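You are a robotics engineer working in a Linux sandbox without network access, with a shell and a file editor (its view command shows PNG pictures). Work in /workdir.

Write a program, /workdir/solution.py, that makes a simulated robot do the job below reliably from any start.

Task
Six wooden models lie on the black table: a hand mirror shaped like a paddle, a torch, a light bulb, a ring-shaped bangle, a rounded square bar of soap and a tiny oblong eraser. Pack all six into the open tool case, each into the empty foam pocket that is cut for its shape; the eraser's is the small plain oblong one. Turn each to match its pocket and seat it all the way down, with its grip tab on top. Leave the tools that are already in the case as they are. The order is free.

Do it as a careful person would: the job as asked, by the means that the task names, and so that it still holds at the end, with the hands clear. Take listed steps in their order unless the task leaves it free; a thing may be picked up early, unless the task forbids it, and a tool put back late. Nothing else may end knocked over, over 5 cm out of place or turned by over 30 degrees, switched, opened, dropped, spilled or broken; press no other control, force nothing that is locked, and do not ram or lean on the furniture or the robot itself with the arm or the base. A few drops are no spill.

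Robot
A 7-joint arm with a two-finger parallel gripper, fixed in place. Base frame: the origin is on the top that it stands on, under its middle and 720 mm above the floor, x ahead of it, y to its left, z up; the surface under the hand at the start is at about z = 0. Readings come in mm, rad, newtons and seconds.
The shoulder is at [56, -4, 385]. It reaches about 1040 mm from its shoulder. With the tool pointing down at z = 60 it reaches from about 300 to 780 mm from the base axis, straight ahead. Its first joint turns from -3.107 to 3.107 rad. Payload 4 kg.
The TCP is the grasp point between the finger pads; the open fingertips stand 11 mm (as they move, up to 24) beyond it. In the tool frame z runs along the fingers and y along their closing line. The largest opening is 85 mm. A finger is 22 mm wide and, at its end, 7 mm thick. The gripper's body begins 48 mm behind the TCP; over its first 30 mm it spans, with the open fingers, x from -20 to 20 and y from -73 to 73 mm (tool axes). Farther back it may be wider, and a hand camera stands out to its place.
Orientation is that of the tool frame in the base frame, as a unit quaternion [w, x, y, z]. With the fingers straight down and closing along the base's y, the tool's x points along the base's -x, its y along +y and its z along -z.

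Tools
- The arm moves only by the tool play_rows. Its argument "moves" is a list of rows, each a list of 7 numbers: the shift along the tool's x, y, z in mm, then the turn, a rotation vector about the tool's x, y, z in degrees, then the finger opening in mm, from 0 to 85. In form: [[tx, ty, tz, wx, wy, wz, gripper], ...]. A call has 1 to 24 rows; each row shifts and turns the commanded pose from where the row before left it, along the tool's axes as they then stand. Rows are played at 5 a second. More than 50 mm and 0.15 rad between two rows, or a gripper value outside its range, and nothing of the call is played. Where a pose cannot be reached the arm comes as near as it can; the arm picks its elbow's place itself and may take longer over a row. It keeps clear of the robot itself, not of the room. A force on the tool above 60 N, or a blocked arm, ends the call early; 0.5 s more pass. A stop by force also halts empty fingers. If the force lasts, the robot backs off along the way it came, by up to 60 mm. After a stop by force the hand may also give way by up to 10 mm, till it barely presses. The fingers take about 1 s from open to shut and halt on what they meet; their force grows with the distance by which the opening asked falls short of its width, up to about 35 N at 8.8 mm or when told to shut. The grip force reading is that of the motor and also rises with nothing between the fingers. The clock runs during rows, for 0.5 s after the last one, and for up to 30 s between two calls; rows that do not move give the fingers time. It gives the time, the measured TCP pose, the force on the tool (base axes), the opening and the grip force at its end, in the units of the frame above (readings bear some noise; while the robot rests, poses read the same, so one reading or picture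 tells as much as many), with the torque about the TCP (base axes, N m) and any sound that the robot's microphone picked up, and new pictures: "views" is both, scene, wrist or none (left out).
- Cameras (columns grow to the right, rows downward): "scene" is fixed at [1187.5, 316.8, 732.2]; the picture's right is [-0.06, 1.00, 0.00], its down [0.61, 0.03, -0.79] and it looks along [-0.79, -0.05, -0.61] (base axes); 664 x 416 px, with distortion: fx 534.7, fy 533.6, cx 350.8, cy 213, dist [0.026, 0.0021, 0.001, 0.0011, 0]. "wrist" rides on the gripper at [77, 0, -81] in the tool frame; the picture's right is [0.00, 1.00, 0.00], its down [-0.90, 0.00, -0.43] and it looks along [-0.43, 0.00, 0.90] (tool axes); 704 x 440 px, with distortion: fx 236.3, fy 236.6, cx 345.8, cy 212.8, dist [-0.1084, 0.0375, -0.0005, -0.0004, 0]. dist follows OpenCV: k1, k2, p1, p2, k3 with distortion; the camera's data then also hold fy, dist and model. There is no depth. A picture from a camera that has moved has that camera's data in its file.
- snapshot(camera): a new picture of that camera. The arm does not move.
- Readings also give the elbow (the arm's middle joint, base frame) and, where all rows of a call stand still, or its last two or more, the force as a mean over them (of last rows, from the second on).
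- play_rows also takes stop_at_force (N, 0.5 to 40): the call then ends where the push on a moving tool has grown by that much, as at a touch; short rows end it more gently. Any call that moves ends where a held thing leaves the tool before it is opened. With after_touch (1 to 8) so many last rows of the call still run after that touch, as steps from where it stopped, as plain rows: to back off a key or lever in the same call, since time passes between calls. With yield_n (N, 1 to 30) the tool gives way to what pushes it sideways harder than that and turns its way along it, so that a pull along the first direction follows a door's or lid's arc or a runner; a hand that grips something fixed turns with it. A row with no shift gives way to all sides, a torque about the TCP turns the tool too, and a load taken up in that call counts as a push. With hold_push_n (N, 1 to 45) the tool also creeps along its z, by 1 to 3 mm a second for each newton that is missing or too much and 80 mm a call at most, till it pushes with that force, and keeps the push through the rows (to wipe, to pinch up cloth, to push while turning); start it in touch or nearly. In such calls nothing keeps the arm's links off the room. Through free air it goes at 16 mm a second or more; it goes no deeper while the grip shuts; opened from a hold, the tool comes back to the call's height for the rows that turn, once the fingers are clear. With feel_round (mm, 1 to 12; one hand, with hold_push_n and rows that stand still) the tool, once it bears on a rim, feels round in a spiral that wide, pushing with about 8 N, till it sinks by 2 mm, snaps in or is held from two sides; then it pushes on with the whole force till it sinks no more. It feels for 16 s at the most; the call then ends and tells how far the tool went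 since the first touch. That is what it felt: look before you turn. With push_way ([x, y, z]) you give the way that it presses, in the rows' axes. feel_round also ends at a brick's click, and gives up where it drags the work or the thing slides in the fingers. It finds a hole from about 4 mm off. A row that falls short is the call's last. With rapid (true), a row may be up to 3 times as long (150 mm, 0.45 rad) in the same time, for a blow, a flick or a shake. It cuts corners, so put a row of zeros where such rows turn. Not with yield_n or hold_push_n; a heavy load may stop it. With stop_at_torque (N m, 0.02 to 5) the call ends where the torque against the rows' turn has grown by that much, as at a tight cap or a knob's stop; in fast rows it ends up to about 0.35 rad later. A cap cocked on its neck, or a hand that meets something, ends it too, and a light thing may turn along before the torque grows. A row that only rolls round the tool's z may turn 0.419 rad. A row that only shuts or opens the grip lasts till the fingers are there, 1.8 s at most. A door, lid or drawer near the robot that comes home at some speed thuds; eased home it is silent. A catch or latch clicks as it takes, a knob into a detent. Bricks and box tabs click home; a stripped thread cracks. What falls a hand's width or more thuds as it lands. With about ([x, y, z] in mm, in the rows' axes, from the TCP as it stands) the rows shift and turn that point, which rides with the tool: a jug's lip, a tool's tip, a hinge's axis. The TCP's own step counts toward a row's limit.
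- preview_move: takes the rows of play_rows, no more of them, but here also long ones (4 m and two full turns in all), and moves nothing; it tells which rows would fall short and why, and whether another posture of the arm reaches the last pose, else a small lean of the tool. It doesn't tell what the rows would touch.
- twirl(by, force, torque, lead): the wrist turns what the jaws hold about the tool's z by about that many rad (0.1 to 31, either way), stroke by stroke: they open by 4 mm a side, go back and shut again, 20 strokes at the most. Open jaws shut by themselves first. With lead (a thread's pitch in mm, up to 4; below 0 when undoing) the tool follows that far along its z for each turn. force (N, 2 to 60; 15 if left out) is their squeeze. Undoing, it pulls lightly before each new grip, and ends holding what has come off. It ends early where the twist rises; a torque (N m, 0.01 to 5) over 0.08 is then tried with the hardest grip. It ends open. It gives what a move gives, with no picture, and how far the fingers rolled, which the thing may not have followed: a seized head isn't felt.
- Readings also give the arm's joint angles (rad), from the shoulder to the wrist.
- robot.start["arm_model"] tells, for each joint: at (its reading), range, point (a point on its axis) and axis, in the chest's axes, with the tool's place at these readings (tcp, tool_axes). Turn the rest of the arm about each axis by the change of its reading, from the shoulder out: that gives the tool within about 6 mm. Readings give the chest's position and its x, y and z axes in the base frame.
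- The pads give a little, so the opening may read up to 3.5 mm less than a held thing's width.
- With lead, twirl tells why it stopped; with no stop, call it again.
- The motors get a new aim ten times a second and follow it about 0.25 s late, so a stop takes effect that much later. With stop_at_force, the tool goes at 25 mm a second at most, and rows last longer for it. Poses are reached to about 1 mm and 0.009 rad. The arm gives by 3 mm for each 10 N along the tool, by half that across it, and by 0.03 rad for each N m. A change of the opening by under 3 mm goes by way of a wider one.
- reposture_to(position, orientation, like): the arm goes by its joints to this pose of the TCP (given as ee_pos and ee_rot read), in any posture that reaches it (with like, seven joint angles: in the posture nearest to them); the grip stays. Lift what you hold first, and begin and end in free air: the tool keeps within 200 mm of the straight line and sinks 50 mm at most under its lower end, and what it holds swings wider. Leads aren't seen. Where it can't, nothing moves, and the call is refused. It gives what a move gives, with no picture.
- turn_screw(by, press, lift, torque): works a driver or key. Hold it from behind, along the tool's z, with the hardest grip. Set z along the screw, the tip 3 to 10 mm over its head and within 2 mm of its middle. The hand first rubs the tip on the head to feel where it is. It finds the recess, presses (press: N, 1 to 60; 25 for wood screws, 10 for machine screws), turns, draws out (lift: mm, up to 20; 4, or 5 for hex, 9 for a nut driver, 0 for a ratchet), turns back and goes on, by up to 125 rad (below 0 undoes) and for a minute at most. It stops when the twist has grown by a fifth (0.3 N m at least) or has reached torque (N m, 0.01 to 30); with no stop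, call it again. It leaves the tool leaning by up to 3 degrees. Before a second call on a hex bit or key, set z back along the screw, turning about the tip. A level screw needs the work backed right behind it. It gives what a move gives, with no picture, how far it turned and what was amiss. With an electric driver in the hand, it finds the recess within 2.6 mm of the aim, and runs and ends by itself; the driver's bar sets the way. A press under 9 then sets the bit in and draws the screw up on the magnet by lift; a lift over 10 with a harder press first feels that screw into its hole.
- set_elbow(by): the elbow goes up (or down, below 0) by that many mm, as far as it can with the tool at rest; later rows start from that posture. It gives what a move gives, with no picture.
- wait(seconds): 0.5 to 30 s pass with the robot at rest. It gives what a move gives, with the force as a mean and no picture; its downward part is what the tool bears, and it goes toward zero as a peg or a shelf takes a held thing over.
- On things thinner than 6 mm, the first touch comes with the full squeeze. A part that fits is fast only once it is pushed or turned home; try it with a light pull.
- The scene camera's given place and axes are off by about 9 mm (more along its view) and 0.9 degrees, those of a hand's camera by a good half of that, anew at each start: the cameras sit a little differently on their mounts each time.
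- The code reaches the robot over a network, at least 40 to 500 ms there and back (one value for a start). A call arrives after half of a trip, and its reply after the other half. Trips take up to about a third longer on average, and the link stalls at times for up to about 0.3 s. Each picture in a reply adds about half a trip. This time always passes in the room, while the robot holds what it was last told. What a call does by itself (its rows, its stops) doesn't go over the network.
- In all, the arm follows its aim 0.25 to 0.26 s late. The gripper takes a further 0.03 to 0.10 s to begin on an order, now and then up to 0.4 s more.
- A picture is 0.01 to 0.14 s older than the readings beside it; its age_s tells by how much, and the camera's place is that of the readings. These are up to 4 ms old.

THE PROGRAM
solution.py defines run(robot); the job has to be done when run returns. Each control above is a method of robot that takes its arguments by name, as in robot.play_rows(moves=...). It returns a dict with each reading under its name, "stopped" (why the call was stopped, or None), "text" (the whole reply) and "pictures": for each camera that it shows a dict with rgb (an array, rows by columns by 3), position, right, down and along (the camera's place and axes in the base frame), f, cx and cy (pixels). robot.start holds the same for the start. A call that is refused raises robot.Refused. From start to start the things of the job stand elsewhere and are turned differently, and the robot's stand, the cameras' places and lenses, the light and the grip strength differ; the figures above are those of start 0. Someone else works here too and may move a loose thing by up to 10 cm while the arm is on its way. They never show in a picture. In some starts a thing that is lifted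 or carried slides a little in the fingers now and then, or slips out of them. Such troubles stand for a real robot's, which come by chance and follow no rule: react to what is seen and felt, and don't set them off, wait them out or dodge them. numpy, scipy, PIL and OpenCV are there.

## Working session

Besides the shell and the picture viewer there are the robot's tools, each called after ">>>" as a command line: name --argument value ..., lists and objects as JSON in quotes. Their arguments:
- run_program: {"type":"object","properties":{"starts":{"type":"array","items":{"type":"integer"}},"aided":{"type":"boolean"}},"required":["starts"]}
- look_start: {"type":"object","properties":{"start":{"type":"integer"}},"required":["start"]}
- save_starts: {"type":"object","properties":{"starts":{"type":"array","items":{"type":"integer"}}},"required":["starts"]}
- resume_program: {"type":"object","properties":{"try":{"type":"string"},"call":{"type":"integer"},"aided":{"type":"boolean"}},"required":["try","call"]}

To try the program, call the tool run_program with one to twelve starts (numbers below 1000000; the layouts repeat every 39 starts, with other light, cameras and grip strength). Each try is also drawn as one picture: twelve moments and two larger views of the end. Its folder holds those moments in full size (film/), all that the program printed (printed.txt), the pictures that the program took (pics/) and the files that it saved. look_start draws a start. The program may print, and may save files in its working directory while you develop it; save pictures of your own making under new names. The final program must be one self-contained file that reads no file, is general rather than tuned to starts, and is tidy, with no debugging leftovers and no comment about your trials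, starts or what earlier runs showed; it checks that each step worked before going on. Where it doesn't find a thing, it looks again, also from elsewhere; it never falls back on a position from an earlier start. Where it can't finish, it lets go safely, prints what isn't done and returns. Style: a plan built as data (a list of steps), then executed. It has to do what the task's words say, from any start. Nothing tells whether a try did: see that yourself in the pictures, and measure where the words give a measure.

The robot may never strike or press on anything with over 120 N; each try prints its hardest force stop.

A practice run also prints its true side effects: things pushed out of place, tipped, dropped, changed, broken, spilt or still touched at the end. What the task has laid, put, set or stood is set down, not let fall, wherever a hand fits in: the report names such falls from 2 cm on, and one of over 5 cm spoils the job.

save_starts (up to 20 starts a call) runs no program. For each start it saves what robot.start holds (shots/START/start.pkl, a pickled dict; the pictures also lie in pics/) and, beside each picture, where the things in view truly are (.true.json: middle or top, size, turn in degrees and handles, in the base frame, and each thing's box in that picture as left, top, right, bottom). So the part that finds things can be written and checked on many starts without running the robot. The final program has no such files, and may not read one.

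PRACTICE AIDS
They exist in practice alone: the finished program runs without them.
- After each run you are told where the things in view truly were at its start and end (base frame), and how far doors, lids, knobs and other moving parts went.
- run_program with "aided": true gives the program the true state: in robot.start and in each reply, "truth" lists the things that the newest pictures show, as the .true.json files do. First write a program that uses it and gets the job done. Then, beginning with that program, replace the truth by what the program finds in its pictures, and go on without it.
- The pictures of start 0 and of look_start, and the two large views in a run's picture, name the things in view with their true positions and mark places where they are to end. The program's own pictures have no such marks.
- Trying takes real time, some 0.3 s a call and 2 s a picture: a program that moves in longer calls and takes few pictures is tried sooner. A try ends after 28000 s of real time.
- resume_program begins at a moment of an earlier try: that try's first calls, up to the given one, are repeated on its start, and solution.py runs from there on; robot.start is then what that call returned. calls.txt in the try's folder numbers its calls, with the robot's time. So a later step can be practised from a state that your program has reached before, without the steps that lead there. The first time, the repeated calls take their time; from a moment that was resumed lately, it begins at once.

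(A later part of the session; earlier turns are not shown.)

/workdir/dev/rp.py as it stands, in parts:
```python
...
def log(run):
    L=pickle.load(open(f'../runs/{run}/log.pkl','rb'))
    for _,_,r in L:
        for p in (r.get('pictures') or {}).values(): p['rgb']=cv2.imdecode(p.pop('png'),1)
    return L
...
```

>>> run_program --starts '[1950,1952,1954,1956,1958,1960,1962,1964,1966,1968,1970,1972]' --aided true

```text
start 1950: the program ran to its end; ended at 695 s after 292 calls; force stops 0; side effects: none; picture: runs/021_start1950/film.png
truly, at the start (base frame, mm): wooden hand mirror middle [505.0, 382.0, 18.0], turned 18.0 degrees; mirror pocket top [494.0, -97.0, 189.0], turned 0.0 degrees; wooden bangle middle [144.0, 363.0, 16.0], turned 130.0 degrees; bangle pocket top [486.0, -2.0, 191.0], turned 60.0 degrees; wooden eraser middle [319.0, 531.0, 16.0], turned 84.0 degrees; eraser pocket top [404.0, -47.0, 193.0], turned -90.0 degrees; wooden soap bar middle [381.0, 700.0, 20.0], turned -30.0 degrees; soap pocket top [580.0, -1.0, 185.0], turned -90.0 degrees; wooden light bulb middle [288.0, 346.0, 38.0], turned 133.0 degrees; bulb pocket top [571.0, 79.0, 165.0], turned -128.0 degrees; wooden torch middle [599.0, 609.0, 29.0], turned 18.0 degrees; torch pocket top [642.0, 156.0, 173.0], turned 180.0 degrees; tool case lid middle [513.0, -329.0, 477.0], turned to 93.9 degrees (shut 0.0, open 94.0); perfume bottle cap middle [307.0, -91.0, 197.0], turned 90.0 degrees; near stay link middle [192.0, -216.0, 357.0], turned to -0.0 degrees (shut 0.0, open 178.0); wooden perfume bottle middle [307.0, -54.0, 209.0], turned 92.0 degrees
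truly, at the end (base frame, mm): wooden hand mirror middle [494.0, -98.0, 207.0], turned 1.0 degrees; mirror pocket top [494.0, -97.0, 189.0], turned 0.0 degrees; wooden bangle middle [486.0, -1.0, 207.0], turned 59.0 degrees; bangle pocket top [486.0, -2.0, 191.0], turned 60.0 degrees; wooden eraser middle [404.0, -48.0, 208.0], turned 90.0 degrees; eraser pocket top [404.0, -47.0, 193.0], turned -90.0 degrees; wooden soap bar middle [580.0, 0.0, 204.0], turned 180.0 degrees; soap pocket top [580.0, -1.0, 185.0], turned -90.0 degrees; wooden light bulb middle [571.0, 77.0, 203.0], turned -128.0 degrees; bulb pocket top [571.0, 79.0, 165.0], turned -128.0 degrees; wooden torch middle [642.0, 156.0, 201.0], turned -180.0 degrees; torch pocket top [642.0, 156.0, 173.0], turned 180.0 degrees; wooden screwdriver middle [376.0, 155.0, 205.0], turned 180.0 degrees; large wooden spanner middle [388.0, 82.0, 211.0], turned 1.0 degrees; near case latch middle [333.0, 276.0, 168.0], turned to 176.0 degrees (shut 0.0, open 176.0); far case latch middle [693.0, 276.0, 168.0], turned to 176.0 degrees (shut 0.0, open 176.0)
truly, parts that move: tool case lid turns from 0 (shut) to 94 (open) degrees: 93.9 at the start, 93.9 to 93.9 on the way, 93.9 at the end; near stay link turns from 0 (shut) to 178 (open) degrees: -0 at the start, -0 to -0 on the way, -0 at the end; near case latch turns from 0 (shut) to 176 (open) degrees: 176 at the start, 176 to 176 on the way, 176 at the end; far case latch turns from 0 (shut) to 176 (open) degrees: 176 at the start, 176 to 176 on the way, 176 at the end; near stay arm turns from -4 (shut) to 175 (open) degrees: -0 at the start, -0 to -0 on the way, -0 at the end
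pack the mirror: it slipped out of the fingers
pack the eraser: it slipped out of the fingers
All six models are in their pockets.

start 1952: the program ran to its end; ended at 592 s after 245 calls; force stops 0; side effects: none; picture: runs/021_start1952/film.png
truly, at the start (base frame, mm): wooden hand mirror middle [421.0, 266.0, 18.0], turned 123.0 degrees; mirror pocket top [736.0, -37.0, 189.0], turned 45.0 degrees; wooden bangle middle [268.0, -137.0, 16.0], turned -39.0 degrees; bangle pocket top [664.0, 24.0, 191.0], turned 105.0 degrees; wooden eraser middle [33.0, 392.0, 16.0], turned -70.0 degrees; eraser pocket top [637.0, -65.0, 193.0], turned -45.0 degrees; wooden soap bar middle [123.0, 440.0, 20.0], turned 122.0 degrees; soap pocket top [729.0, 92.0, 185.0], turned -45.0 degrees; wooden light bulb middle [18.0, 259.0, 38.0], turned 162.0 degrees; bulb pocket top [666.0, 142.0, 165.0], turned -83.0 degrees; wooden torch middle [296.0, 455.0, 29.0], turned 24.0 degrees; torch pocket top [662.0, 246.0, 173.0], turned -135.0 degrees; near case latch middle [358.0, 112.0, 168.0], turned to 176.0 degrees (shut 0.0, open 176.0); wooden screwdriver middle [474.0, 57.0, 205.0], turned -135.0 degrees
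truly, at the end (base frame, mm): wooden hand mirror middle [736.0, -37.0, 207.0], turned 45.0 degrees; mirror pocket top [736.0, -37.0, 189.0], turned 45.0 degrees; wooden bangle middle [664.0, 24.0, 207.0], turned 105.0 degrees; bangle pocket top [664.0, 24.0, 191.0], turned 105.0 degrees; wooden eraser middle [637.0, -66.0, 208.0], turned 135.0 degrees; eraser pocket top [637.0, -65.0, 193.0], turned -45.0 degrees; wooden soap bar middle [730.0, 91.0, 204.0], turned 135.0 degrees; soap pocket top [729.0, 92.0, 185.0], turned -45.0 degrees; wooden light bulb middle [668.0, 142.0, 203.0], turned -83.0 degrees; bulb pocket top [666.0, 142.0, 165.0], turned -83.0 degrees; wooden torch middle [663.0, 246.0, 201.0], turned -135.0 degrees; torch pocket top [662.0, 246.0, 173.0], turned -135.0 degrees; wooden screwdriver middle [474.0, 57.0, 205.0], turned -135.0 degrees; near case latch middle [358.0, 112.0, 168.0], turned to 176.0 degrees (shut 0.0, open 176.0); far case latch middle [613.0, 367.0, 168.0], turned to 176.0 degrees (shut 0.0, open 176.0); large wooden spanner middle [534.0, 14.0, 211.0], turned 46.0 degrees
truly, parts that move: near case latch turns from 0 (shut) to 176 (open) degrees: 176 at the start, 176 to 176 on the way, 176 at the end; far case latch turns from 0 (shut) to 176 (open) degrees: 176 at the start, 176 to 176 on the way, 176 at the end; near stay arm turns from -4 (shut) to 175 (open) degrees: -0 at the start, -0 to -0 on the way, -0 at the end; near stay link turns from 0 (shut) to 178 (open) degrees: -0 at the start, -0 to -0 on the way, -0 at the end
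All six models are in their pockets.

start 1954: the program ran to its end; ended at 688 s after 308 calls; force stops 0; side effects: none; picture: runs/021_start1954/film.png
truly, at the start (base frame, mm): wooden hand mirror middle [161.0, 322.0, 18.0], turned -1.0 degrees; mirror pocket top [306.0, 747.0, 189.0], turned -180.0 degrees; wooden bangle middle [474.0, 173.0, 16.0], turned -38.0 degrees; bangle pocket top [314.0, 652.0, 191.0], turned -120.0 degrees; wooden eraser middle [604.0, -46.0, 16.0], turned -176.0 degrees; eraser pocket top [396.0, 697.0, 193.0], turned 90.0 degrees; wooden soap bar middle [350.0, -100.0, 20.0], turned -74.0 degrees; soap pocket top [220.0, 651.0, 185.0], turned 90.0 degrees; wooden light bulb middle [464.0, 326.0, 38.0], turned -176.0 degrees; wooden torch middle [389.0, 32.0, 29.0], turned 6.0 degrees; torch pocket top [158.0, 494.0, 173.0], turned 0.0 degrees; sunglasses middle [-159.0, 300.0, 329.0], turned 88.0 degrees; red sunglasses right temple middle [-231.0, 371.0, 334.0], turned to 0.0 degrees (shut 88.0, open 0.0); red sunglasses left temple middle [-233.0, 233.0, 334.0], turned to -0.0 degrees (shut 88.0, open 0.0); far case latch middle [107.0, 374.0, 168.0], turned to 176.0 degrees (shut 0.0, open 176.0); wooden pen middle [52.0, 630.0, 212.0], turned 90.0 degrees
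truly, at the end (base frame, mm): wooden hand mirror middle [307.0, 748.0, 207.0], turned -180.0 degrees; mirror pocket top [306.0, 747.0, 189.0], turned -180.0 degrees; wooden bangle middle [314.0, 652.0, 207.0], turned -120.0 degrees; bangle pocket top [314.0, 652.0, 191.0], turned -120.0 degrees; wooden eraser middle [395.0, 697.0, 208.0], turned -90.0 degrees; eraser pocket top [396.0, 697.0, 193.0], turned 90.0 degrees; wooden soap bar middle [220.0, 651.0, 204.0], turned 180.0 degrees; soap pocket top [220.0, 651.0, 185.0], turned 90.0 degrees; wooden light bulb middle [228.0, 572.0, 203.0], turned 52.0 degrees; wooden torch middle [158.0, 494.0, 201.0], turned 0.0 degrees; torch pocket top [158.0, 494.0, 173.0], turned 0.0 degrees; wooden screwdriver middle [424.0, 495.0, 205.0], turned 0.0 degrees; large wooden spanner middle [412.0, 568.0, 211.0], turned -179.0 degrees; far case latch middle [107.0, 374.0, 168.0], turned to 176.0 degrees (shut 0.0, open 176.0); near case latch middle [467.0, 374.0, 168.0], turned to 176.0 degrees (shut 0.0, open 176.0); wooden pen middle [52.0, 630.0, 212.0], turned 90.0 degrees
truly, parts that move: red sunglasses right temple turns from 88 (shut) to 0 (open) degrees: 0 at the start, 0 to 0 on the way, 0 at the end; red sunglasses left temple turns from 88 (shut) to 0 (open) degrees: -0 at the start, -0 to -0 on the way, -0 at the end; far case latch turns from 0 (shut) to 176 (open) degrees: 176 at the start, 176 to 176 on the way, 176 at the end; near case latch turns from 0 (shut) to 176 (open) degrees: 176 at the start, 176 to 176 on the way, 176 at the end; near stay arm turns from -4 (shut) to 175 (open) degrees: -0 at the start, -0 to -0 on the way, -0 at the end
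All six models are in their pockets.

start 1956: the program ran to its end; ended at 588 s after 272 calls; force stops 0; side effects: none; picture: runs/021_start1956/film.png
truly, at the start (base frame, mm): wooden hand mirror middle [443.0, 461.0, 18.0], turned 177.0 degrees; mirror pocket top [494.0, -146.0, 189.0], turned 0.0 degrees; wooden bangle middle [122.0, 460.0, 16.0], turned -103.0 degrees; bangle pocket top [486.0, -52.0, 191.0], turned 60.0 degrees; wooden eraser middle [165.0, 359.0, 16.0], turned 65.0 degrees; eraser pocket top [404.0, -97.0, 193.0], turned -90.0 degrees; wooden soap bar middle [538.0, 576.0, 20.0], turned 70.0 degrees; soap pocket top [580.0, -51.0, 185.0], turned -90.0 degrees; wooden light bulb middle [230.0, 569.0, 38.0], turned 21.0 degrees; bulb pocket top [571.0, 29.0, 165.0], turned -128.0 degrees; wooden torch middle [680.0, 597.0, 29.0], turned 57.0 degrees; torch pocket top [642.0, 106.0, 173.0], turned 180.0 degrees; large wooden spanner middle [388.0, 32.0, 211.0], turned 1.0 degrees; wooden perfume bottle middle [307.0, -104.0, 209.0], turned 92.0 degrees; perfume bottle cap middle [307.0, -141.0, 197.0], turned 90.0 degrees; tool case lid middle [513.0, -379.0, 477.0], turned to 93.9 degrees (shut 0.0, open 94.0)
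truly, at the end (base frame, mm): wooden hand mirror middle [493.0, -146.0, 207.0], turned 0.0 degrees; mirror pocket top [494.0, -146.0, 189.0], turned 0.0 degrees; wooden bangle middle [485.0, -51.0, 207.0], turned 60.0 degrees; bangle pocket top [486.0, -52.0, 191.0], turned 60.0 degrees; wooden eraser middle [405.0, -97.0, 208.0], turned -90.0 degrees; eraser pocket top [404.0, -97.0, 193.0], turned -90.0 degrees; wooden soap bar middle [581.0, -50.0, 204.0], turned -90.0 degrees; soap pocket top [580.0, -51.0, 185.0], turned -90.0 degrees; wooden light bulb middle [571.0, 27.0, 203.0], turned -128.0 degrees; bulb pocket top [571.0, 29.0, 165.0], turned -128.0 degrees; wooden torch middle [642.0, 106.0, 201.0], turned -180.0 degrees; torch pocket top [642.0, 106.0, 173.0], turned 180.0 degrees; large wooden spanner middle [388.0, 32.0, 211.0], turned 1.0 degrees; wooden screwdriver middle [376.0, 105.0, 205.0], turned 180.0 degrees; wooden perfume bottle middle [307.0, -104.0, 209.0], turned 92.0 degrees; perfume bottle cap middle [307.0, -141.0, 197.0], turned 90.0 degrees
truly, parts that move: tool case lid turns from 0 (shut) to 94 (open) degrees: 93.9 at the start, 93.9 to 93.9 on the way, 93.9 at the end; far case latch turns from 0 (shut) to 176 (open) degrees: 176 at the start, 176 to 176 on the way, 176 at the end; near case latch turns from 0 (shut) to 176 (open) degrees: 176 at the start, 176 to 176 on the way, 176 at the end; near stay arm turns from -4 (shut) to 175 (open) degrees: -0 at the start, -0 to -0 on the way, -0 at the end; red sunglasses left temple turns from 88 (shut) to 0 (open) degrees: -0 at the start, -0 to -0 on the way, -0 at the end
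pack the torch: the fingers shut to 0 mm instead of 50 mm
All six models are in their pockets.

start 1958: the program ran to its end; ended at 748 s after 347 calls; force stops 0; side effects: none; picture: runs/021_start1958/film.png
truly, at the start (base frame, mm): wooden hand mirror middle [659.0, 367.0, 18.0], turned -67.0 degrees; mirror pocket top [877.0, -178.0, 189.0], turned 45.0 degrees; wooden bangle middle [138.0, -268.0, 16.0], turned 46.0 degrees; bangle pocket top [805.0, -117.0, 191.0], turned 105.0 degrees; wooden eraser middle [235.0, 248.0, 16.0], turned -145.0 degrees; eraser pocket top [778.0, -206.0, 193.0], turned -45.0 degrees; wooden soap bar middle [346.0, -54.0, 20.0], turned -165.0 degrees; soap pocket top [870.0, -49.0, 185.0], turned -45.0 degrees; wooden light bulb middle [429.0, 2.0, 38.0], turned -44.0 degrees; bulb pocket top [807.0, 1.0, 165.0], turned -83.0 degrees; wooden torch middle [298.0, 477.0, 29.0], turned -92.0 degrees; torch pocket top [803.0, 105.0, 173.0], turned -135.0 degrees; near case latch middle [500.0, -29.0, 168.0], turned to 176.0 degrees (shut 0.0, open 176.0); wooden screwdriver middle [616.0, -84.0, 205.0], turned -135.0 degrees; large wooden spanner middle [676.0, -127.0, 211.0], turned 46.0 degrees
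truly, at the end (base frame, mm): wooden hand mirror middle [878.0, -178.0, 207.0], turned 45.0 degrees; mirror pocket top [877.0, -178.0, 189.0], turned 45.0 degrees; wooden bangle middle [806.0, -118.0, 207.0], turned 105.0 degrees; bangle pocket top [805.0, -117.0, 191.0], turned 105.0 degrees; wooden eraser middle [778.0, -207.0, 208.0], turned -45.0 degrees; eraser pocket top [778.0, -206.0, 193.0], turned -45.0 degrees; wooden soap bar middle [871.0, -50.0, 204.0], turned -45.0 degrees; soap pocket top [870.0, -49.0, 185.0], turned -45.0 degrees; wooden light bulb middle [809.0, 1.0, 203.0], turned -83.0 degrees; bulb pocket top [807.0, 1.0, 165.0], turned -83.0 degrees; wooden torch middle [804.0, 106.0, 201.0], turned -135.0 degrees; torch pocket top [803.0, 105.0, 173.0], turned -135.0 degrees; wooden screwdriver middle [616.0, -84.0, 205.0], turned -135.0 degrees; near case latch middle [500.0, -29.0, 168.0], turned to 176.0 degrees (shut 0.0, open 176.0); large wooden spanner middle [676.0, -127.0, 211.0], turned 46.0 degrees; wooden perfume bottle middle [714.0, -280.0, 209.0], turned 137.0 degrees
truly, parts that move: near case latch turns from 0 (shut) to 176 (open) degrees: 176 at the start, 176 to 176 on the way, 176 at the end; far case latch turns from 0 (shut) to 176 (open) degrees: 176 at the start, 176 to 176 on the way, 176 at the end; near stay arm turns from -4 (shut) to 175 (open) degrees: -0 at the start, -0 to -0 on the way, -0 at the end; red sunglasses right temple turns from 88 (shut) to 0 (open) degrees: 0 at the start, 0 to 0 on the way, 0 at the end; red sunglasses left temple turns from 88 (shut) to 0 (open) degrees: -0 at the start, -0 to -0 on the way, -0 at the end; far stay arm turns from -4 (shut) to 175 (open) degrees: -0 at the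 start, -0 to -0 on the way, -0 at the end
All six models are in their pockets.

start 1960: the program ran to its end; ended at 587 s after 268 calls; force stops 0; side effects: none; picture: runs/021_start1960/film.png
truly, at the start (base frame, mm): wooden hand mirror middle [603.0, -687.0, 18.0], turned 9.0 degrees; mirror pocket top [53.0, -494.0, 189.0], turned -90.0 degrees; wooden bangle middle [502.0, 80.0, 16.0], turned 159.0 degrees; bangle pocket top [148.0, -486.0, 191.0], turned -30.0 degrees; wooden eraser middle [791.0, -351.0, 16.0], turned -80.0 degrees; eraser pocket top [103.0, -404.0, 193.0], turned 180.0 degrees; wooden soap bar middle [884.0, -303.0, 20.0], turned 30.0 degrees; soap pocket top [149.0, -580.0, 185.0], turned 180.0 degrees; wooden light bulb middle [542.0, -288.0, 38.0], turned -68.0 degrees; bulb pocket top [229.0, -571.0, 165.0], turned 142.0 degrees; wooden torch middle [825.0, -530.0, 29.0], turned 165.0 degrees; torch pocket top [305.0, -642.0, 173.0], turned 90.0 degrees; near stay link middle [-66.0, -192.0, 357.0], turned to -0.0 degrees (shut 0.0, open 178.0); tool case lid middle [-179.0, -513.0, 477.0], turned to 93.9 degrees (shut 0.0, open 94.0); near stay arm middle [56.0, -188.0, 262.0], turned to -0.0 degrees (shut -4.0, open 175.0); perfume bottle cap middle [59.0, -307.0, 197.0], turned 0.0 degrees
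truly, at the end (base frame, mm): wooden hand mirror middle [54.0, -494.0, 207.0], turned -90.0 degrees; mirror pocket top [53.0, -494.0, 189.0], turned -90.0 degrees; wooden bangle middle [148.0, -486.0, 207.0], turned -30.0 degrees; bangle pocket top [148.0, -486.0, 191.0], turned -30.0 degrees; wooden eraser middle [103.0, -397.0, 208.0], turned 2.0 degrees; eraser pocket top [103.0, -404.0, 193.0], turned 180.0 degrees; wooden soap bar middle [149.0, -581.0, 204.0], turned 0.0 degrees; soap pocket top [149.0, -580.0, 185.0], turned 180.0 degrees; wooden light bulb middle [227.0, -572.0, 203.0], turned 142.0 degrees; bulb pocket top [229.0, -571.0, 165.0], turned 142.0 degrees; wooden torch middle [305.0, -643.0, 201.0], turned 90.0 degrees; torch pocket top [305.0, -642.0, 173.0], turned 90.0 degrees; wooden screwdriver middle [305.0, -376.0, 205.0], turned 90.0 degrees; large wooden spanner middle [232.0, -388.0, 211.0], turned -89.0 degrees; near case latch middle [426.0, -333.0, 168.0], turned to 176.0 degrees (shut 0.0, open 176.0); wooden perfume bottle middle [96.0, -307.0, 209.0], turned 2.0 degrees
truly, parts that move: near stay link turns from 0 (shut) to 178 (open) degrees: -0 at the start, -0 to -0 on the way, -0 at the end; tool case lid turns from 0 (shut) to 94 (open) degrees: 93.9 at the start, 93.9 to 93.9 on the way, 93.9 at the end; near stay arm turns from -4 (shut) to 175 (open) degrees: -0 at the start, -0 to -0 on the way, -0 at the end; near case latch turns from 0 (shut) to 176 (open) degrees: 176 at the start, 176 to 176 on the way, 176 at the end; far case latch turns from 0 (shut) to 176 (open) degrees: 176 at the start, 176 to 176 on the way, 176 at the end
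All six models are in their pockets.

start 1962: the program ran to its end; ended at 851 s after 354 calls; force stops 0; side effects: none; picture: runs/021_start1962/film.png
truly, at the start (base frame, mm): wooden hand mirror middle [626.0, 340.0, 18.0], turned 109.0 degrees; mirror pocket top [494.0, -46.0, 189.0], turned 0.0 degrees; wooden bangle middle [269.0, 661.0, 16.0], turned -127.0 degrees; bangle pocket top [486.0, 48.0, 191.0], turned 60.0 degrees; wooden eraser middle [171.0, 796.0, 16.0], turned -157.0 degrees; eraser pocket top [404.0, 3.0, 193.0], turned -90.0 degrees; wooden soap bar middle [388.0, 761.0, 20.0], turned -100.0 degrees; soap pocket top [580.0, 49.0, 185.0], turned -90.0 degrees; wooden light bulb middle [274.0, 543.0, 38.0], turned 100.0 degrees; bulb pocket top [571.0, 129.0, 165.0], turned -128.0 degrees; wooden torch middle [519.0, 632.0, 29.0], turned -55.0 degrees; torch pocket top [642.0, 206.0, 173.0], turned 180.0 degrees; wooden screwdriver middle [376.0, 205.0, 205.0], turned 180.0 degrees; large wooden spanner middle [388.0, 132.0, 211.0], turned 1.0 degrees; near case latch middle [333.0, 326.0, 168.0], turned to 176.0 degrees (shut 0.0, open 176.0); wooden perfume bottle middle [307.0, -4.0, 209.0], turned 92.0 degrees
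truly, at the end (base frame, mm): wooden hand mirror middle [494.0, -46.0, 207.0], turned 0.0 degrees; mirror pocket top [494.0, -46.0, 189.0], turned 0.0 degrees; wooden bangle middle [487.0, 47.0, 207.0], turned 60.0 degrees; bangle pocket top [486.0, 48.0, 191.0], turned 60.0 degrees; wooden eraser middle [404.0, 4.0, 208.0], turned -90.0 degrees; eraser pocket top [404.0, 3.0, 193.0], turned -90.0 degrees; wooden soap bar middle [580.0, 50.0, 204.0], turned 90.0 degrees; soap pocket top [580.0, 49.0, 185.0], turned -90.0 degrees; wooden light bulb middle [572.0, 127.0, 203.0], turned -128.0 degrees; bulb pocket top [571.0, 129.0, 165.0], turned -128.0 degrees; wooden torch middle [643.0, 206.0, 201.0], turned 180.0 degrees; torch pocket top [642.0, 206.0, 173.0], turned -180.0 degrees; wooden screwdriver middle [376.0, 205.0, 205.0], turned 180.0 degrees; large wooden spanner middle [388.0, 132.0, 211.0], turned 1.0 degrees; near case latch middle [333.0, 326.0, 168.0], turned to 176.0 degrees (shut 0.0, open 176.0); far case latch middle [693.0, 326.0, 168.0], turned to 176.0 degrees (shut 0.0, open 176.0)
truly, parts that move: near case latch turns from 0 (shut) to 176 (open) degrees: 176 at the start, 176 to 176 on the way, 176 at the end; far case latch turns from 0 (shut) to 176 (open) degrees: 176 at the start, 176 to 176 on the way, 176 at the end; near stay arm turns from -4 (shut) to 175 (open) degrees: -0 at the start, -0 to -0 on the way, -0 at the end
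pack the torch: it is no longer where it was
All six models are in their pockets.

start 1964: the program ran to its end; ended at 530 s after 238 calls; force stops 0; side effects: none; picture: runs/021_start1964/film.png
truly, at the start (base frame, mm): wooden hand mirror middle [489.0, 206.0, 18.0], turned -130.0 degrees; mirror pocket top [494.0, -247.0, 189.0], turned 0.0 degrees; wooden bangle middle [72.0, 267.0, 16.0], turned -72.0 degrees; bangle pocket top [486.0, -152.0, 191.0], turned 60.0 degrees; wooden eraser middle [202.0, 524.0, 16.0], turned -82.0 degrees; eraser pocket top [404.0, -197.0, 193.0], turned -90.0 degrees; wooden soap bar middle [258.0, 332.0, 20.0], turned -5.0 degrees; soap pocket top [580.0, -151.0, 185.0], turned -90.0 degrees; wooden light bulb middle [300.0, 197.0, 38.0], turned -52.0 degrees; bulb pocket top [571.0, -71.0, 165.0], turned -128.0 degrees; wooden torch middle [435.0, 510.0, 29.0], turned 166.0 degrees; torch pocket top [642.0, 6.0, 173.0], turned 180.0 degrees; wooden screwdriver middle [376.0, 5.0, 205.0], turned 180.0 degrees; near case latch middle [333.0, 126.0, 168.0], turned to 176.0 degrees (shut 0.0, open 176.0); large wooden spanner middle [388.0, -68.0, 211.0], turned 1.0 degrees; far case latch middle [693.0, 126.0, 168.0], turned to 176.0 degrees (shut 0.0, open 176.0)
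truly, at the end (base frame, mm): wooden hand mirror middle [494.0, -247.0, 207.0], turned 0.0 degrees; mirror pocket top [494.0, -247.0, 189.0], turned 0.0 degrees; wooden bangle middle [485.0, -152.0, 207.0], turned 60.0 degrees; bangle pocket top [486.0, -152.0, 191.0], turned 60.0 degrees; wooden eraser middle [404.0, -197.0, 208.0], turned 90.0 degrees; eraser pocket top [404.0, -197.0, 193.0], turned -90.0 degrees; wooden soap bar middle [580.0, -150.0, 204.0], turned -90.0 degrees; soap pocket top [580.0, -151.0, 185.0], turned -90.0 degrees; wooden light bulb middle [572.0, -73.0, 203.0], turned -128.0 degrees; bulb pocket top [571.0, -71.0, 165.0], turned -128.0 degrees; wooden torch middle [643.0, 6.0, 201.0], turned 180.0 degrees; torch pocket top [642.0, 6.0, 173.0], turned 180.0 degrees; wooden screwdriver middle [376.0, 5.0, 205.0], turned 180.0 degrees; near case latch middle [333.0, 126.0, 168.0], turned to 176.0 degrees (shut 0.0, open 176.0); large wooden spanner middle [388.0, -68.0, 211.0], turned 1.0 degrees; wooden perfume bottle middle [306.0, -204.0, 209.0], turned 92.0 degrees
truly, parts that move: near case latch turns from 0 (shut) to 176 (open) degrees: 176 at the start, 176 to 176 on the way, 176 at the end; far case latch turns from 0 (shut) to 176 (open) degrees: 176 at the start, 176 to 176 on the way, 176 at the end; tool case lid turns from 0 (shut) to 94 (open) degrees: 93.9 at the start, 93.9 to 93.9 on the way, 93.9 at the end
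All six models are in their pockets.

start 1966: the program ran to its end; ended at 575 s after 258 calls; force stops 0; side effects: none; picture: runs/021_start1966/film.png
truly, at the start (base frame, mm): wooden hand mirror middle [708.0, 502.0, 18.0], turned 15.0 degrees; mirror pocket top [494.0, 4.0, 189.0], turned 0.0 degrees; wooden bangle middle [98.0, 375.0, 16.0], turned 66.0 degrees; bangle pocket top [486.0, 98.0, 191.0], turned 60.0 degrees; wooden eraser middle [189.0, 662.0, 16.0], turned -22.0 degrees; eraser pocket top [404.0, 53.0, 193.0], turned -90.0 degrees; wooden soap bar middle [246.0, 851.0, 20.0], turned 159.0 degrees; soap pocket top [580.0, 99.0, 185.0], turned -90.0 degrees; wooden light bulb middle [390.0, 523.0, 38.0], turned -32.0 degrees; bulb pocket top [571.0, 179.0, 165.0], turned -128.0 degrees; wooden torch middle [623.0, 743.0, 29.0], turned -50.0 degrees; torch pocket top [642.0, 256.0, 173.0], turned 180.0 degrees; wooden screwdriver middle [376.0, 255.0, 205.0], turned 180.0 degrees; large wooden spanner middle [388.0, 182.0, 211.0], turned 1.0 degrees; near case latch middle [333.0, 376.0, 168.0], turned to 176.0 degrees (shut 0.0, open 176.0); wooden perfume bottle middle [307.0, 46.0, 209.0], turned 92.0 degrees
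truly, at the end (base frame, mm): wooden hand mirror middle [494.0, 4.0, 207.0], turned 0.0 degrees; mirror pocket top [494.0, 4.0, 189.0], turned 0.0 degrees; wooden bangle middle [485.0, 97.0, 207.0], turned 60.0 degrees; bangle pocket top [486.0, 98.0, 191.0], turned 60.0 degrees; wooden eraser middle [404.0, 53.0, 208.0], turned -90.0 degrees; eraser pocket top [404.0, 53.0, 193.0], turned -90.0 degrees; wooden soap bar middle [581.0, 100.0, 204.0], turned 0.0 degrees; soap pocket top [580.0, 99.0, 185.0], turned -90.0 degrees; wooden light bulb middle [573.0, 178.0, 203.0], turned -128.0 degrees; bulb pocket top [571.0, 179.0, 165.0], turned -128.0 degrees; wooden torch middle [642.0, 257.0, 201.0], turned 180.0 degrees; torch pocket top [642.0, 256.0, 173.0], turned 180.0 degrees; large wooden spanner middle [388.0, 182.0, 211.0], turned 1.0 degrees; wooden screwdriver middle [376.0, 255.0, 205.0], turned 180.0 degrees; wooden perfume bottle middle [307.0, 46.0, 209.0], turned 92.0 degrees; perfume bottle cap middle [307.0, 9.0, 197.0], turned 90.0 degrees
truly, parts that move: near case latch turns from 0 (shut) to 176 (open) degrees: 176 at the start, 176 to 176 on the way, 176 at the end; far case latch turns from 0 (shut) to 176 (open) degrees: 176 at the start, 176 to 176 on the way, 176 at the end; red sunglasses left temple turns from 88 (shut) to 0 (open) degrees: -0 at the start, -0 to -0 on the way, -0 at the end; red sunglasses right temple turns from 88 (shut) to 0 (open) degrees: 0 at the start, 0 to 0 on the way, 0 at the end; far stay arm turns from -4 (shut) to 175 (open) degrees: -0 at the start, -0 to -0 on the way, -0 at the end; near stay arm turns from -4 (shut) to 175 (open) degrees: -0 at the start, -0 to -0 on the way, -0 at the end
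All six models are in their pockets.

start 1968: the program ran to its end; ended at 540 s after 238 calls; force stops 0; side effects: none; picture: runs/021_start1968/film.png
truly, at the start (base frame, mm): wooden hand mirror middle [534.0, 231.0, 18.0], turned 63.0 degrees; mirror pocket top [494.0, -147.0, 189.0], turned 0.0 degrees; wooden bangle middle [111.0, 409.0, 16.0], turned -95.0 degrees; bangle pocket top [486.0, -52.0, 191.0], turned 60.0 degrees; wooden eraser middle [277.0, 476.0, 16.0], turned -40.0 degrees; eraser pocket top [404.0, -97.0, 193.0], turned -90.0 degrees; wooden soap bar middle [279.0, 590.0, 20.0], turned -30.0 degrees; soap pocket top [580.0, -51.0, 185.0], turned -90.0 degrees; wooden light bulb middle [258.0, 302.0, 38.0], turned -8.0 degrees; bulb pocket top [571.0, 29.0, 165.0], turned -128.0 degrees; wooden torch middle [573.0, 541.0, 29.0], turned 128.0 degrees; torch pocket top [642.0, 106.0, 173.0], turned 180.0 degrees; wooden screwdriver middle [376.0, 105.0, 205.0], turned 180.0 degrees; large wooden spanner middle [388.0, 32.0, 211.0], turned 1.0 degrees; wooden perfume bottle middle [307.0, -104.0, 209.0], turned 92.0 degrees; near case latch middle [333.0, 226.0, 168.0], turned to 176.0 degrees (shut 0.0, open 176.0)
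truly, at the end (base frame, mm): wooden hand mirror middle [494.0, -147.0, 207.0], turned 0.0 degrees; mirror pocket top [494.0, -147.0, 189.0], turned 0.0 degrees; wooden bangle middle [486.0, -52.0, 207.0], turned 60.0 degrees; bangle pocket top [486.0, -52.0, 191.0], turned 60.0 degrees; wooden eraser middle [405.0, -96.0, 208.0], turned -90.0 degrees; eraser pocket top [404.0, -97.0, 193.0], turned -90.0 degrees; wooden soap bar middle [581.0, -50.0, 204.0], turned -90.0 degrees; soap pocket top [580.0, -51.0, 185.0], turned -90.0 degrees; wooden light bulb middle [572.0, 27.0, 203.0], turned -128.0 degrees; bulb pocket top [571.0, 29.0, 165.0], turned -128.0 degrees; wooden torch middle [643.0, 106.0, 201.0], turned 180.0 degrees; torch pocket top [642.0, 106.0, 173.0], turned 180.0 degrees; wooden screwdriver middle [376.0, 105.0, 205.0], turned 180.0 degrees; large wooden spanner middle [388.0, 32.0, 211.0], turned 1.0 degrees; near case latch middle [333.0, 226.0, 168.0], turned to 176.0 degrees (shut 0.0, open 176.0); far case latch middle [693.0, 226.0, 168.0], turned to 176.0 degrees (shut 0.0, open 176.0)
truly, parts that move: near case latch turns from 0 (shut) to 176 (open) degrees: 176 at the start, 176 to 176 on the way, 176 at the end; tool case lid turns from 0 (shut) to 94 (open) degrees: 93.9 at the start, 93.9 to 93.9 on the way, 93.9 at the end; far case latch turns from 0 (shut) to 176 (open) degrees: 176 at the start, 176 to 176 on the way, 176 at the end; near stay arm turns from -4 (shut) to 175 (open) degrees: -0 at the start, -0 to -0 on the way, -0 at the end
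All six models are in their pockets.

start 1970: the program ran to its end; ended at 657 s after 277 calls; force stops 0; side effects: none; picture: runs/021_start1970/film.png
truly, at the start (base frame, mm): wooden hand mirror middle [554.0, 341.0, 18.0], turned 160.0 degrees; mirror pocket top [503.0, -99.0, 198.0], turned 0.0 degrees; wooden bangle middle [-3.0, 530.0, 16.0], turned -81.0 degrees; bangle pocket top [494.0, -5.0, 200.0], turned 60.0 degrees; wooden eraser middle [238.0, 697.0, 16.0], turned 24.0 degrees; eraser pocket top [412.0, -49.0, 199.0], turned -90.0 degrees; wooden soap bar middle [376.0, 738.0, 20.0], turned 88.0 degrees; soap pocket top [588.0, -3.0, 197.0], turned -90.0 degrees; wooden light bulb middle [316.0, 438.0, 38.0], turned 53.0 degrees; bulb pocket top [580.0, 77.0, 176.0], turned -128.0 degrees; wooden torch middle [524.0, 730.0, 29.0], turned -8.0 degrees; torch pocket top [650.0, 154.0, 186.0], turned -180.0 degrees; wooden screwdriver middle [384.0, 152.0, 211.0], turned 180.0 degrees; near case latch middle [340.0, 273.0, 173.0], turned to 176.0 degrees (shut 0.0, open 176.0); large wooden spanner middle [396.0, 79.0, 217.0], turned 1.0 degrees; wooden perfume bottle middle [315.0, -55.0, 212.0], turned 0.0 degrees
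truly, at the end (base frame, mm): wooden hand mirror middle [502.0, -99.0, 216.0], turned 0.0 degrees; mirror pocket top [503.0, -99.0, 198.0], turned 0.0 degrees; wooden bangle middle [494.0, -5.0, 216.0], turned 60.0 degrees; bangle pocket top [494.0, -5.0, 200.0], turned 60.0 degrees; wooden eraser middle [412.0, -50.0, 215.0], turned 90.0 degrees; eraser pocket top [412.0, -49.0, 199.0], turned -90.0 degrees; wooden soap bar middle [588.0, -2.0, 216.0], turned -90.0 degrees; soap pocket top [588.0, -3.0, 197.0], turned -90.0 degrees; wooden light bulb middle [581.0, 76.0, 215.0], turned -129.0 degrees; bulb pocket top [580.0, 77.0, 176.0], turned -128.0 degrees; wooden torch middle [649.0, 155.0, 215.0], turned -180.0 degrees; torch pocket top [650.0, 154.0, 186.0], turned -180.0 degrees; wooden screwdriver middle [384.0, 152.0, 211.0], turned 180.0 degrees; large wooden spanner middle [396.0, 79.0, 217.0], turned 1.0 degrees; near case latch middle [340.0, 273.0, 173.0], turned to 176.0 degrees (shut 0.0, open 176.0); far case latch middle [701.0, 274.0, 184.0], turned to 176.0 degrees (shut 0.0, open 176.0)
truly, parts that move: near case latch turns from 0 (shut) to 176 (open) degrees: 176 at the start, 176 to 176 on the way, 176 at the end; far case latch turns from 0 (shut) to 176 (open) degrees: 176 at the start, 176 to 176 on the way, 176 at the end; near stay arm turns from -4 (shut) to 175 (open) degrees: -0 at the start, -0 to -0 on the way, -0 at the end
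All six models are in their pockets.

start 1972: the program ran to its end; ended at 763 s after 353 calls; force stops 0; side effects: none; picture: runs/021_start1972/film.png
truly, at the start (base frame, mm): wooden hand mirror middle [612.0, -693.0, 18.0], turned 172.0 degrees; mirror pocket top [53.0, -494.0, 189.0], turned -90.0 degrees; wooden bangle middle [377.0, -99.0, 16.0], turned 93.0 degrees; bangle pocket top [148.0, -486.0, 191.0], turned -30.0 degrees; wooden eraser middle [535.0, -333.0, 16.0], turned -1.0 degrees; eraser pocket top [103.0, -404.0, 193.0], turned 180.0 degrees; wooden soap bar middle [807.0, -180.0, 20.0], turned -55.0 degrees; soap pocket top [149.0, -580.0, 185.0], turned 180.0 degrees; wooden light bulb middle [496.0, -464.0, 38.0], turned -32.0 degrees; bulb pocket top [229.0, -571.0, 165.0], turned 142.0 degrees; wooden torch middle [701.0, -363.0, 29.0], turned 171.0 degrees; torch pocket top [305.0, -642.0, 173.0], turned 90.0 degrees; wooden screwdriver middle [305.0, -376.0, 205.0], turned 90.0 degrees; large wooden spanner middle [232.0, -388.0, 211.0], turned -89.0 degrees; near case latch middle [426.0, -333.0, 168.0], turned to 176.0 degrees (shut 0.0, open 176.0); wooden perfume bottle middle [96.0, -307.0, 209.0], turned 2.0 degrees
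truly, at the end (base frame, mm): wooden hand mirror middle [53.0, -494.0, 207.0], turned -90.0 degrees; mirror pocket top [53.0, -494.0, 189.0], turned -90.0 degrees; wooden bangle middle [147.0, -485.0, 207.0], turned -30.0 degrees; bangle pocket top [148.0, -486.0, 191.0], turned -30.0 degrees; wooden eraser middle [103.0, -405.0, 208.0], turned 0.0 degrees; eraser pocket top [103.0, -404.0, 193.0], turned 180.0 degrees; wooden soap bar middle [149.0, -580.0, 204.0], turned 180.0 degrees; soap pocket top [149.0, -580.0, 185.0], turned 180.0 degrees; wooden light bulb middle [228.0, -573.0, 203.0], turned 142.0 degrees; bulb pocket top [229.0, -571.0, 165.0], turned 142.0 degrees; wooden torch middle [306.0, -642.0, 201.0], turned 90.0 degrees; torch pocket top [305.0, -642.0, 173.0], turned 90.0 degrees; wooden screwdriver middle [305.0, -376.0, 205.0], turned 90.0 degrees; large wooden spanner middle [232.0, -388.0, 211.0], turned -89.0 degrees; near case latch middle [426.0, -333.0, 168.0], turned to 176.0 degrees (shut 0.0, open 176.0); far case latch middle [426.0, -693.0, 168.0], turned to 176.0 degrees (shut 0.0, open 176.0)
truly, parts that move: near case latch turns from 0 (shut) to 176 (open) degrees: 176 at the start, 176 to 176 on the way, 176 at the end; far case latch turns from 0 (shut) to 176 (open) degrees: 176 at the start, 176 to 176 on the way, 176 at the end; red sunglasses left temple turns from 88 (shut) to 0 (open) degrees: -0 at the start, -0 to -0 on the way, -0 at the end; red sunglasses right temple turns from 88 (shut) to 0 (open) degrees: 0 at the start, 0 to 0 on the way, 0 at the end; near stay arm turns from -4 (shut) to 175 (open) degrees: -0 at the start, -0 to -0 on the way, -0 at the end
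pack the torch: it slipped out of the fingers
pack the torch: it slipped out of the fingers
pack the mirror: it slipped out of the fingers
pack the mirror: it has been moved
All six models are in their pockets.
```

```bash
cd /workdir/dev; cat nt.sh; grep -n "eraser" -A14 ../runs/021_start1960/notes.txt | cut -c1-260 | tail -50
```

```text
#!/bin/bash
# nt.sh run [from to] : compact notes
awk -v a=${2:-0} -v b=${3:-99999} '{n=substr($1,2)+0; if(n>=a&&n<=b) print}' /workdir/runs/$1/notes.txt | grep -vE "recover|search .* cpu=0.0|align|stopped play_rows touch" | sed -E 's/t=[0-9]+ cpu=[0-3]\.[0-9] ?//; s/t=[0-9]+ cpu/cpu/; s/ready.*//; s/\.0\b//g; s/, / /g; s/measure_load/ml/; s/est-true //; s/twist=0 //; s/esc=\[0 0 45\] //; s/choose_grip/grip/' | cut -c1-150
76:[226] search eraser t=498 cpu=0.0 
77:[233] inspect eraser t=514 cpu=1.7 est-true [-0.1, -0.4, -0.7] yaw -0.0 tilt 0.0/0 true [791.0, -351.0, 16.0] z [0.0, 31.0]
78:[233] choose_grip eraser t=514 cpu=1.1 w=5 lean=-25 twist=0.0 esc=[0.0, 0.0, 45.0] goal=[-96.0, -47.0, 193.0] tilt=0 ready=[-0.6, 1.3, -0.0, 0.7, -0.4, 0.8, -2.2] hover=[-1.5, 0.7, 0.0, 1.3, -0.0, 1.6, -0.1]
79:[238] approach eraser t=527 cpu=0.2 est-true [-0.1, -0.4, -0.8] yaw 0.0 tilt 0.0/0 true [791.0, -351.0, 16.0] z [0.0, 31.0]
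80:[240] grasp eraser t=532 cpu=0.0 (4.9, 23.4, [-0.4, -0.2, 0.1])
81-[242] measure_load  t=535 cpu=0.1 ([0.6, 0.0, 0.2, -0.0, 0.0, 0.0], 'est-true [-0.3, -0.5, -0.5] yaw -0.1 tilt 0.1/0 true [791.0, -351.0, 61.0] z [45.0, 76.0]', 4.9, '0.98/0.6')
82-[246] measure_load  t=545 cpu=0.3 ([-1.2, -0.6, -0.1, 0.0, 18.0, -0.1], 'est-true [1.0, -3.0, 0.4] yaw 0.1 tilt 17.8/1 true [103.0, -405.0, 270.0] z [254.0, 285.0]', 4.9, '0.85/0.3 SLID')
83-[248] measure_load  t=548 cpu=0.3 ([-1.9, -0.5, -0.4, 0.0, 17.9, -0.2], 'est-true [0.7, -3.1, 0.5] yaw 0.3 tilt 0.2/18 true [103.0, -401.0, 233.0] z [215.0, 252.0]', 4.9, '0.87/0.4')
84-[249] align  t=550 cpu=0.5 ([0.8, 0.4, 0.2, -0.1, -0.1, 0.1], 0.95)
85-[251] stopped play_rows touch F [0.3, 0.3, 0.7] gap 4.9
86-[251] lower  t=555 cpu=0.0 ([0.4, -0.3, 2.5, -0.3, -0.3, 0.0], [0.3, 0.3, 0.7])
87:[259] confirm eraser t=570 cpu=0.3 ('est-true [0.2, 0.2, -0.1] yaw 0.6 tilt 1.3/0 true [103.0, -397.0, 208.0] z [193.0, 224.0]', 'seat', [8.1, 0.1, -0.8, -0.7, -1.2, 2.5], 0.84)
88-[265] review  t=581 cpu=0.6 
```

```bash
cd /workdir/dev; grep -n "SETBACK" -B8 -A8 ../runs/021_start1956/notes.txt | cut -c1-260
```

```text
24-[83] align  t=194 cpu=0.2 ([0.0, -0.2, -0.4, 0.1, 0.0, 0.1], 0.95)
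25-[85] stopped play_rows touch F [0.4, 0.0, -0.2] gap 7.2
26-[85] lower  t=198 cpu=0.0 ([0.2, -0.5, -1.1, -0.0, 0.0, 0.2], [0.4, 0.0, -0.2])
27-[87] confirm torch t=202 cpu=0.0 ('est-true [0.7, 0.7, -10.1] yaw 0.2 tilt 0.0/0 true [194.0, 661.0, 38.0] z [9.0, 67.0]', 'seat', [0.2, -0.5, -1.1, -0.0, 0.0, 0.2], 0.95)
28-[87] search torch t=202 cpu=0.0 
29-[94] inspect torch t=215 cpu=1.6 est-true [0.8, -0.6, -0.6] yaw 0.3 tilt 0.3/0 true [194.0, 662.0, 29.0] z [0.0, 58.0]
30-[94] choose_grip torch t=215 cpu=0.6 w=50 lean=-0 twist=0.0 esc=[0.0, 0.0, 45.0] goal=[142.0, 156.0, 173.0] tilt=0 ready=[1.3, 1.1, -0.0, 0.9, -0.1, 1.1, -0.2] hover=[0.2, 0.8, 0.0, 0.9, -0.0, 1.5, 1.4]
31-[99] approach torch t=226 cpu=0.2 est-true [0.7, -0.6, -0.6] yaw 0.3 tilt 0.4/0 true [194.0, 662.0, 29.0] z [0.0, 58.0]
32:[102] SETBACK grasp the fingers shut to 0 mm instead of 50 mm
33-[103] recover  t=236 cpu=0.0 
34-[103] search torch t=236 cpu=0.0 
35-[110] inspect torch t=249 cpu=1.6 est-true [-0.3, 0.2, -0.5] yaw 0.7 tilt 0.8/0 true [254.0, 663.0, 29.0] z [0.0, 58.0]
36-[110] choose_grip torch t=249 cpu=0.7 w=50 lean=-0 twist=0.0 esc=[0.0, 0.0, 45.0] goal=[142.0, 156.0, 173.0] tilt=0 ready=[1.2, 1.2, -0.0, 0.7, -0.1, 1.2, -0.2] hover=[0.2, 0.8, 0.0, 0.9, -0.0, 1.5, 1.4]
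37-[115] approach torch t=261 cpu=0.2 est-true [-0.1, 0.1, -0.6] yaw 0.7 tilt 0.7/0 true [254.0, 663.0, 29.0] z [0.0, 58.0]
38-[117] grasp torch t=266 cpu=0.0 (50.0, 37.7, [1.3, 0.8, 0.1])
39-[119] measure_load  t=269 cpu=0.3 ([0.4, -0.5, 1.0, 0.0, 0.0, 0.2], 'est-true [0.2, -0.1, -0.6] yaw 0.6 tilt 0.7/0 true [253.0, 664.0, 73.0] z [44.0, 102.0]', 50.0, '0.88/0.9')
40-[123] measure_load  t=277 cpu=0.1 ([0.6, -0.3, 0.8, 0.1, 0.1, 0.1], 'est-true [0.5, -0.0, 0.2] yaw -0.2 tilt 0.2/1 true [641.0, 107.0, 281.0] z [251.0, 311.0]', 50.0, '0.93/0.7')
```

```bash
cd /workdir/dev; cat rp.py; cat lib.py; sed -n 1,60p t22.py
```

```text
from lib import *
import lib,re
S={s.name:s for s in SHAPES}
NAMES={'mirror':'wooden hand mirror','torch':'wooden torch','soap':'wooden soap bar','eraser':'wooden eraser','bulb':'wooden light bulb','bangle':'wooden bangle'}
def log(run):
    L=pickle.load(open(f'../runs/{run}/log.pkl','rb'))
    for _,_,r in L:
        for p in (r.get('pictures') or {}).values(): p['rgb']=cv2.imdecode(p.pop('png'),1)
    return L
def notes(run): return [(int(m[1]),m[2]) for l in open(f'../runs/{run}/notes.txt') if (m:=re.match(r'\[(\d+)\] (.*)',l))]
def eps(name=None,files=None):
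    E=[e for f in files or sorted(glob.glob('ep?.pkl')) for e in pickle.load(open(f,'rb')) if name in (None,e['shape'])]
    for e in E:
        e['shape']=S[e['shape']]
        for v in e['tv']+[h[1] for h in e['hand']]: v.rgb=np.float32(v.rgb);v.develop()
    return E
import glob,pickle,time,json,os
for f in sorted(glob.glob(os.path.dirname(os.path.abspath(__file__))+'/src/*.py')): exec(compile(open(f).read(),f,'exec'))
from ld import load
from mont import mont
np.set_printoptions(suppress=True,linewidth=200,precision=2)
def err(A,B):
    D=inverse(B)@A;return np.r_[D[:3,3],np.degrees(turn_vector(D))]
def mkview(r,cam,m0):
    p=r['pictures']['wrist'];return View(p,cam,pose(r['ee_pos'],picture_pose(p)[:3,:3]@m0[:3,:3].T),r['finger_gap'])
def mount0(r): return inverse(tool_pose(r))@picture_pose(r['pictures']['wrist'])
def draw(view,edges,frame,size=(400,300),room=None,zoom=None):
    P=np.vstack([e[0] for e in edges]);u=view.project(apply(frame,P));u=np.clip(u,0,view.rgb.shape[1::-1]);c=(u.min(0)+u.max(0))/2;k=zoom or min(np.array(size)/(np.ptp(u,axis=0)*1.25+16))
    M=np.array([[k,0,size[0]/2-c[0]*k],[0,k,size[1]/2-c[1]*k]]);im=cv2.warpAffine(view.rgb.astype(np.uint8)[...,::-1],M,size,flags=cv2.INTER_CUBIC)
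    for p,_,l in edges:
        W=apply(frame,p)
        for q,s in zip(view.project(W)*k+M[:,2],view.shows(W,room)): cv2.circle(im,(int(q[0]*8),int(q[1]*8)),9,(255,80,0) if not s else (0,0,255) if l=='wood' else (0,255,0),-1,cv2.LINE_AA,3)
    return im
Planner.next_transfer=lambda s,room,sh:next(filter(None,s.transfers(room,sh)),None)
from ed import Ed
with Ed('src/e_plan.py') as e:
    e.span('''def hooks(shape, frame, way):''','''@cache
def grips_on''','''def touches(shape, frame, way):
    """Tool poses in which shut fingers take a model along this way, and their costs.

    At best the fingertips stand behind a part of it; else they press lightly on its top.
    """
    def space(tools):
        return (shape.close_distance(carry(inverse(frame) @ tools, balls[:, :3])) - balls[:, 3]).min(1)

    corners, balls, step = apply(frame, shape.corners), hand_balls(0), 8 * unit(way)
    low, high = corners.min(0), corners.max(0)
    spots = np.vstack([grid(low - 9, high + 9, 3, z) for z in np.arange(low[2] + 7, high[2] + 7, 3)])
    now, later = (shape.close_distance(apply(inverse(frame), spots + shift)) for shift in (0, step - (0, 0, 5)))
    spots = np.random.default_rng(0).permutation(spots[(now > 5) & (now < 8) & (later < now - 4)])[:50]
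    leans = [(0, lean, 0) for lean in (-35, 0, 30, 50, 65, 75)] + [(lean, 0, 0) for lean in (-55, 55)]
    turns = np.array([flat_pose(0, 0, yaw) @ pose(turn=lean) @ TOOL_DOWN
                      @ pose((7 * np.sign(lean[1]), 4 * np.sign(lean[0]), 4 - fingertip(0)))
                      for yaw in np.radians(np.arange(0, 360, 30)) for lean in np.radians(leans)])
    spots = np.repeat(spots, len(turns), 0)
    tools = np.array([shifted(turn, spot) for spot, turn in zip(spots, itertools.cycle(turns))])
    before, after = space(tools), space(shifted(tools, step))
    good = (before > 0.5) & ((after < -2) | (space(raised(tools, -5)) < before - 4))
    tools[:, 2, 3] -= (before + 4) * (after > -2)
    costs = 0.1 * length(np.cross(spots - apply(frame, shape.centre), unit(way))) + 0.6 * (after - before)
    return tools[good], costs[good]


''')
    e.rep("hooks(shape, frame, way)","touches(shape, frame, way)")
with Ed('src/f_job.py') as e:
    e.rep("Hooks the shut fingers behind a model that cannot be gripped, and draws it along.","Draws a model that cannot be gripped along with the shut fingers.")
    e.rep("glide(tool, 4, stop_at_force=5)","glide(tool, 4, stop_at_force=15)")
```

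```bash
cd /workdir/dev; export OMP_NUM_THREADS=1 OPENBLAS_NUM_THREADS=1; grep -n "measure_case" ../runs/021_start1960/notes.txt; cat ep.py; cat > t22.py <<'E'
from rp import *
L=log('021_start1960')
ims=[]
for k in (242,246,248):
    im=L[k][2]['pictures']['wrist']['rgb'][...,::-1]
    ims.append(cv2.resize(im[200:400,246:446],None,fx=3,fy=3,interpolation=cv2.INTER_CUBIC))
cv2.imwrite('m1.png',np.hstack(ims))
E
python t22.py
```

```text
2:[15] measure_case  t=32 cpu=1.2 ([0.8, -0.4, -0.1, -0.1, -0.1, 0.1], 'mount', [2.2, -2.6, -2.5, -0.0, 0.2, 0.1])
"""episodes from logs: per run camera, case; per grasp: table views, in-hand views"""
from rp import *
import ast
def setup(run):
    L=log(run);N=notes(run);m0=mount0(L[0][2]);cam=Camera(m0)
    end=next(i for i,t in N if t.startswith('measure_case'))
    idx=[i for i in range(1,end+1) if 'wrist' in (L[i][2].get('pictures') or {})][-4:]
    t=next(x for i in idx+[0] for x in L[i][2]['truth'] if x['name']=='mirror pocket')
    case=flat_pose(*t['top'][:2],np.radians(t['yaw']))@flat_pose(6,96.8,0)
    views=[mkview(L[i][2],cam,m0) for i in idx]
    foam=apply(case,grid((-300,195),(330,240),10,FOAM_TOP))
    red,_,blue=np.median(np.vstack([sample(v.rgb,v.project(foam))[v.shows(foam)] for v in views]),0);cam.blue_gain=red/blue
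    for v in views: v.develop()
    for reaches in ((14,12,10,8,6),(8,6,6,4),(4,3,2,2)): case=fit_case(views,case,(10,10,5,.01,.01,.05),reaches,SHAPES,mount_spread=(5,5,6,.01,.01,.01)).frame
    return L,N,m0,cam,case
def pics(L,a,b): return [i for i in range(a+1,b+1) if 'wrist' in (L[i][2].get('pictures') or {})]
def tr(L,i,sh): return next((x for x in L[i][2].get('truth') or [] if x['name']==NAMES[sh.name]),None)
def episodes(run):
    L,N,m0,cam,case=setup(run);room=Room(case);E=[];prev=0;e=None
    for i,t in N:
        w=t.split()
        if w[0]=='inspect': e=dict(run=run,shape=S[w[1]],table=pics(L,prev,i),hand=[])
        elif w[0]=='choose_grip': e['grip']=' '.join(w[4:7])
        elif w[0]=='approach': e['table']+=pics(L,prev,i)
        elif w[0]=='grasp':
            e['tool']=tool_pose(L[i][2]);e['gi']=i
            e['tv']=[mkview(L[k][2],cam,m0) for k in e['table']]
            f=find_models([e['shape']],e['tv'][:-1],room,room.level_under(e['tool'][:3,3]),False)
            if e['shape'] in f and 'twist=0.0' in e['grip']:
                e['frame']=fit_model(e['shape'],e['tv'],f[e['shape']],room).frame;e['room']=room;E.append(e)
        elif w[0]=='measure_load' and 'done' not in e: e['hand'].append((i,mkview(L[i][2],cam,m0),tr(L,i,e['shape'])))
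        elif w[0]=='confirm': e['done']=1
        if w[0] not in('REFUSED','QERR','SOUND','stopped'): prev=i
    return E
if __name__=='__main__':
    import sys
    E=[e for r in sys.argv[2:] for e in episodes(r)]
    for e in E:
        e['shape']=e['shape'].name
        for v in e['tv']+[h[1] for h in e['hand']]:
            v.rgb=v.rgb.astype(np.uint8);del v.wood,v.solid,v.shade,v.free
    pickle.dump(E,open(sys.argv[1],'wb'));print(len(E))
```

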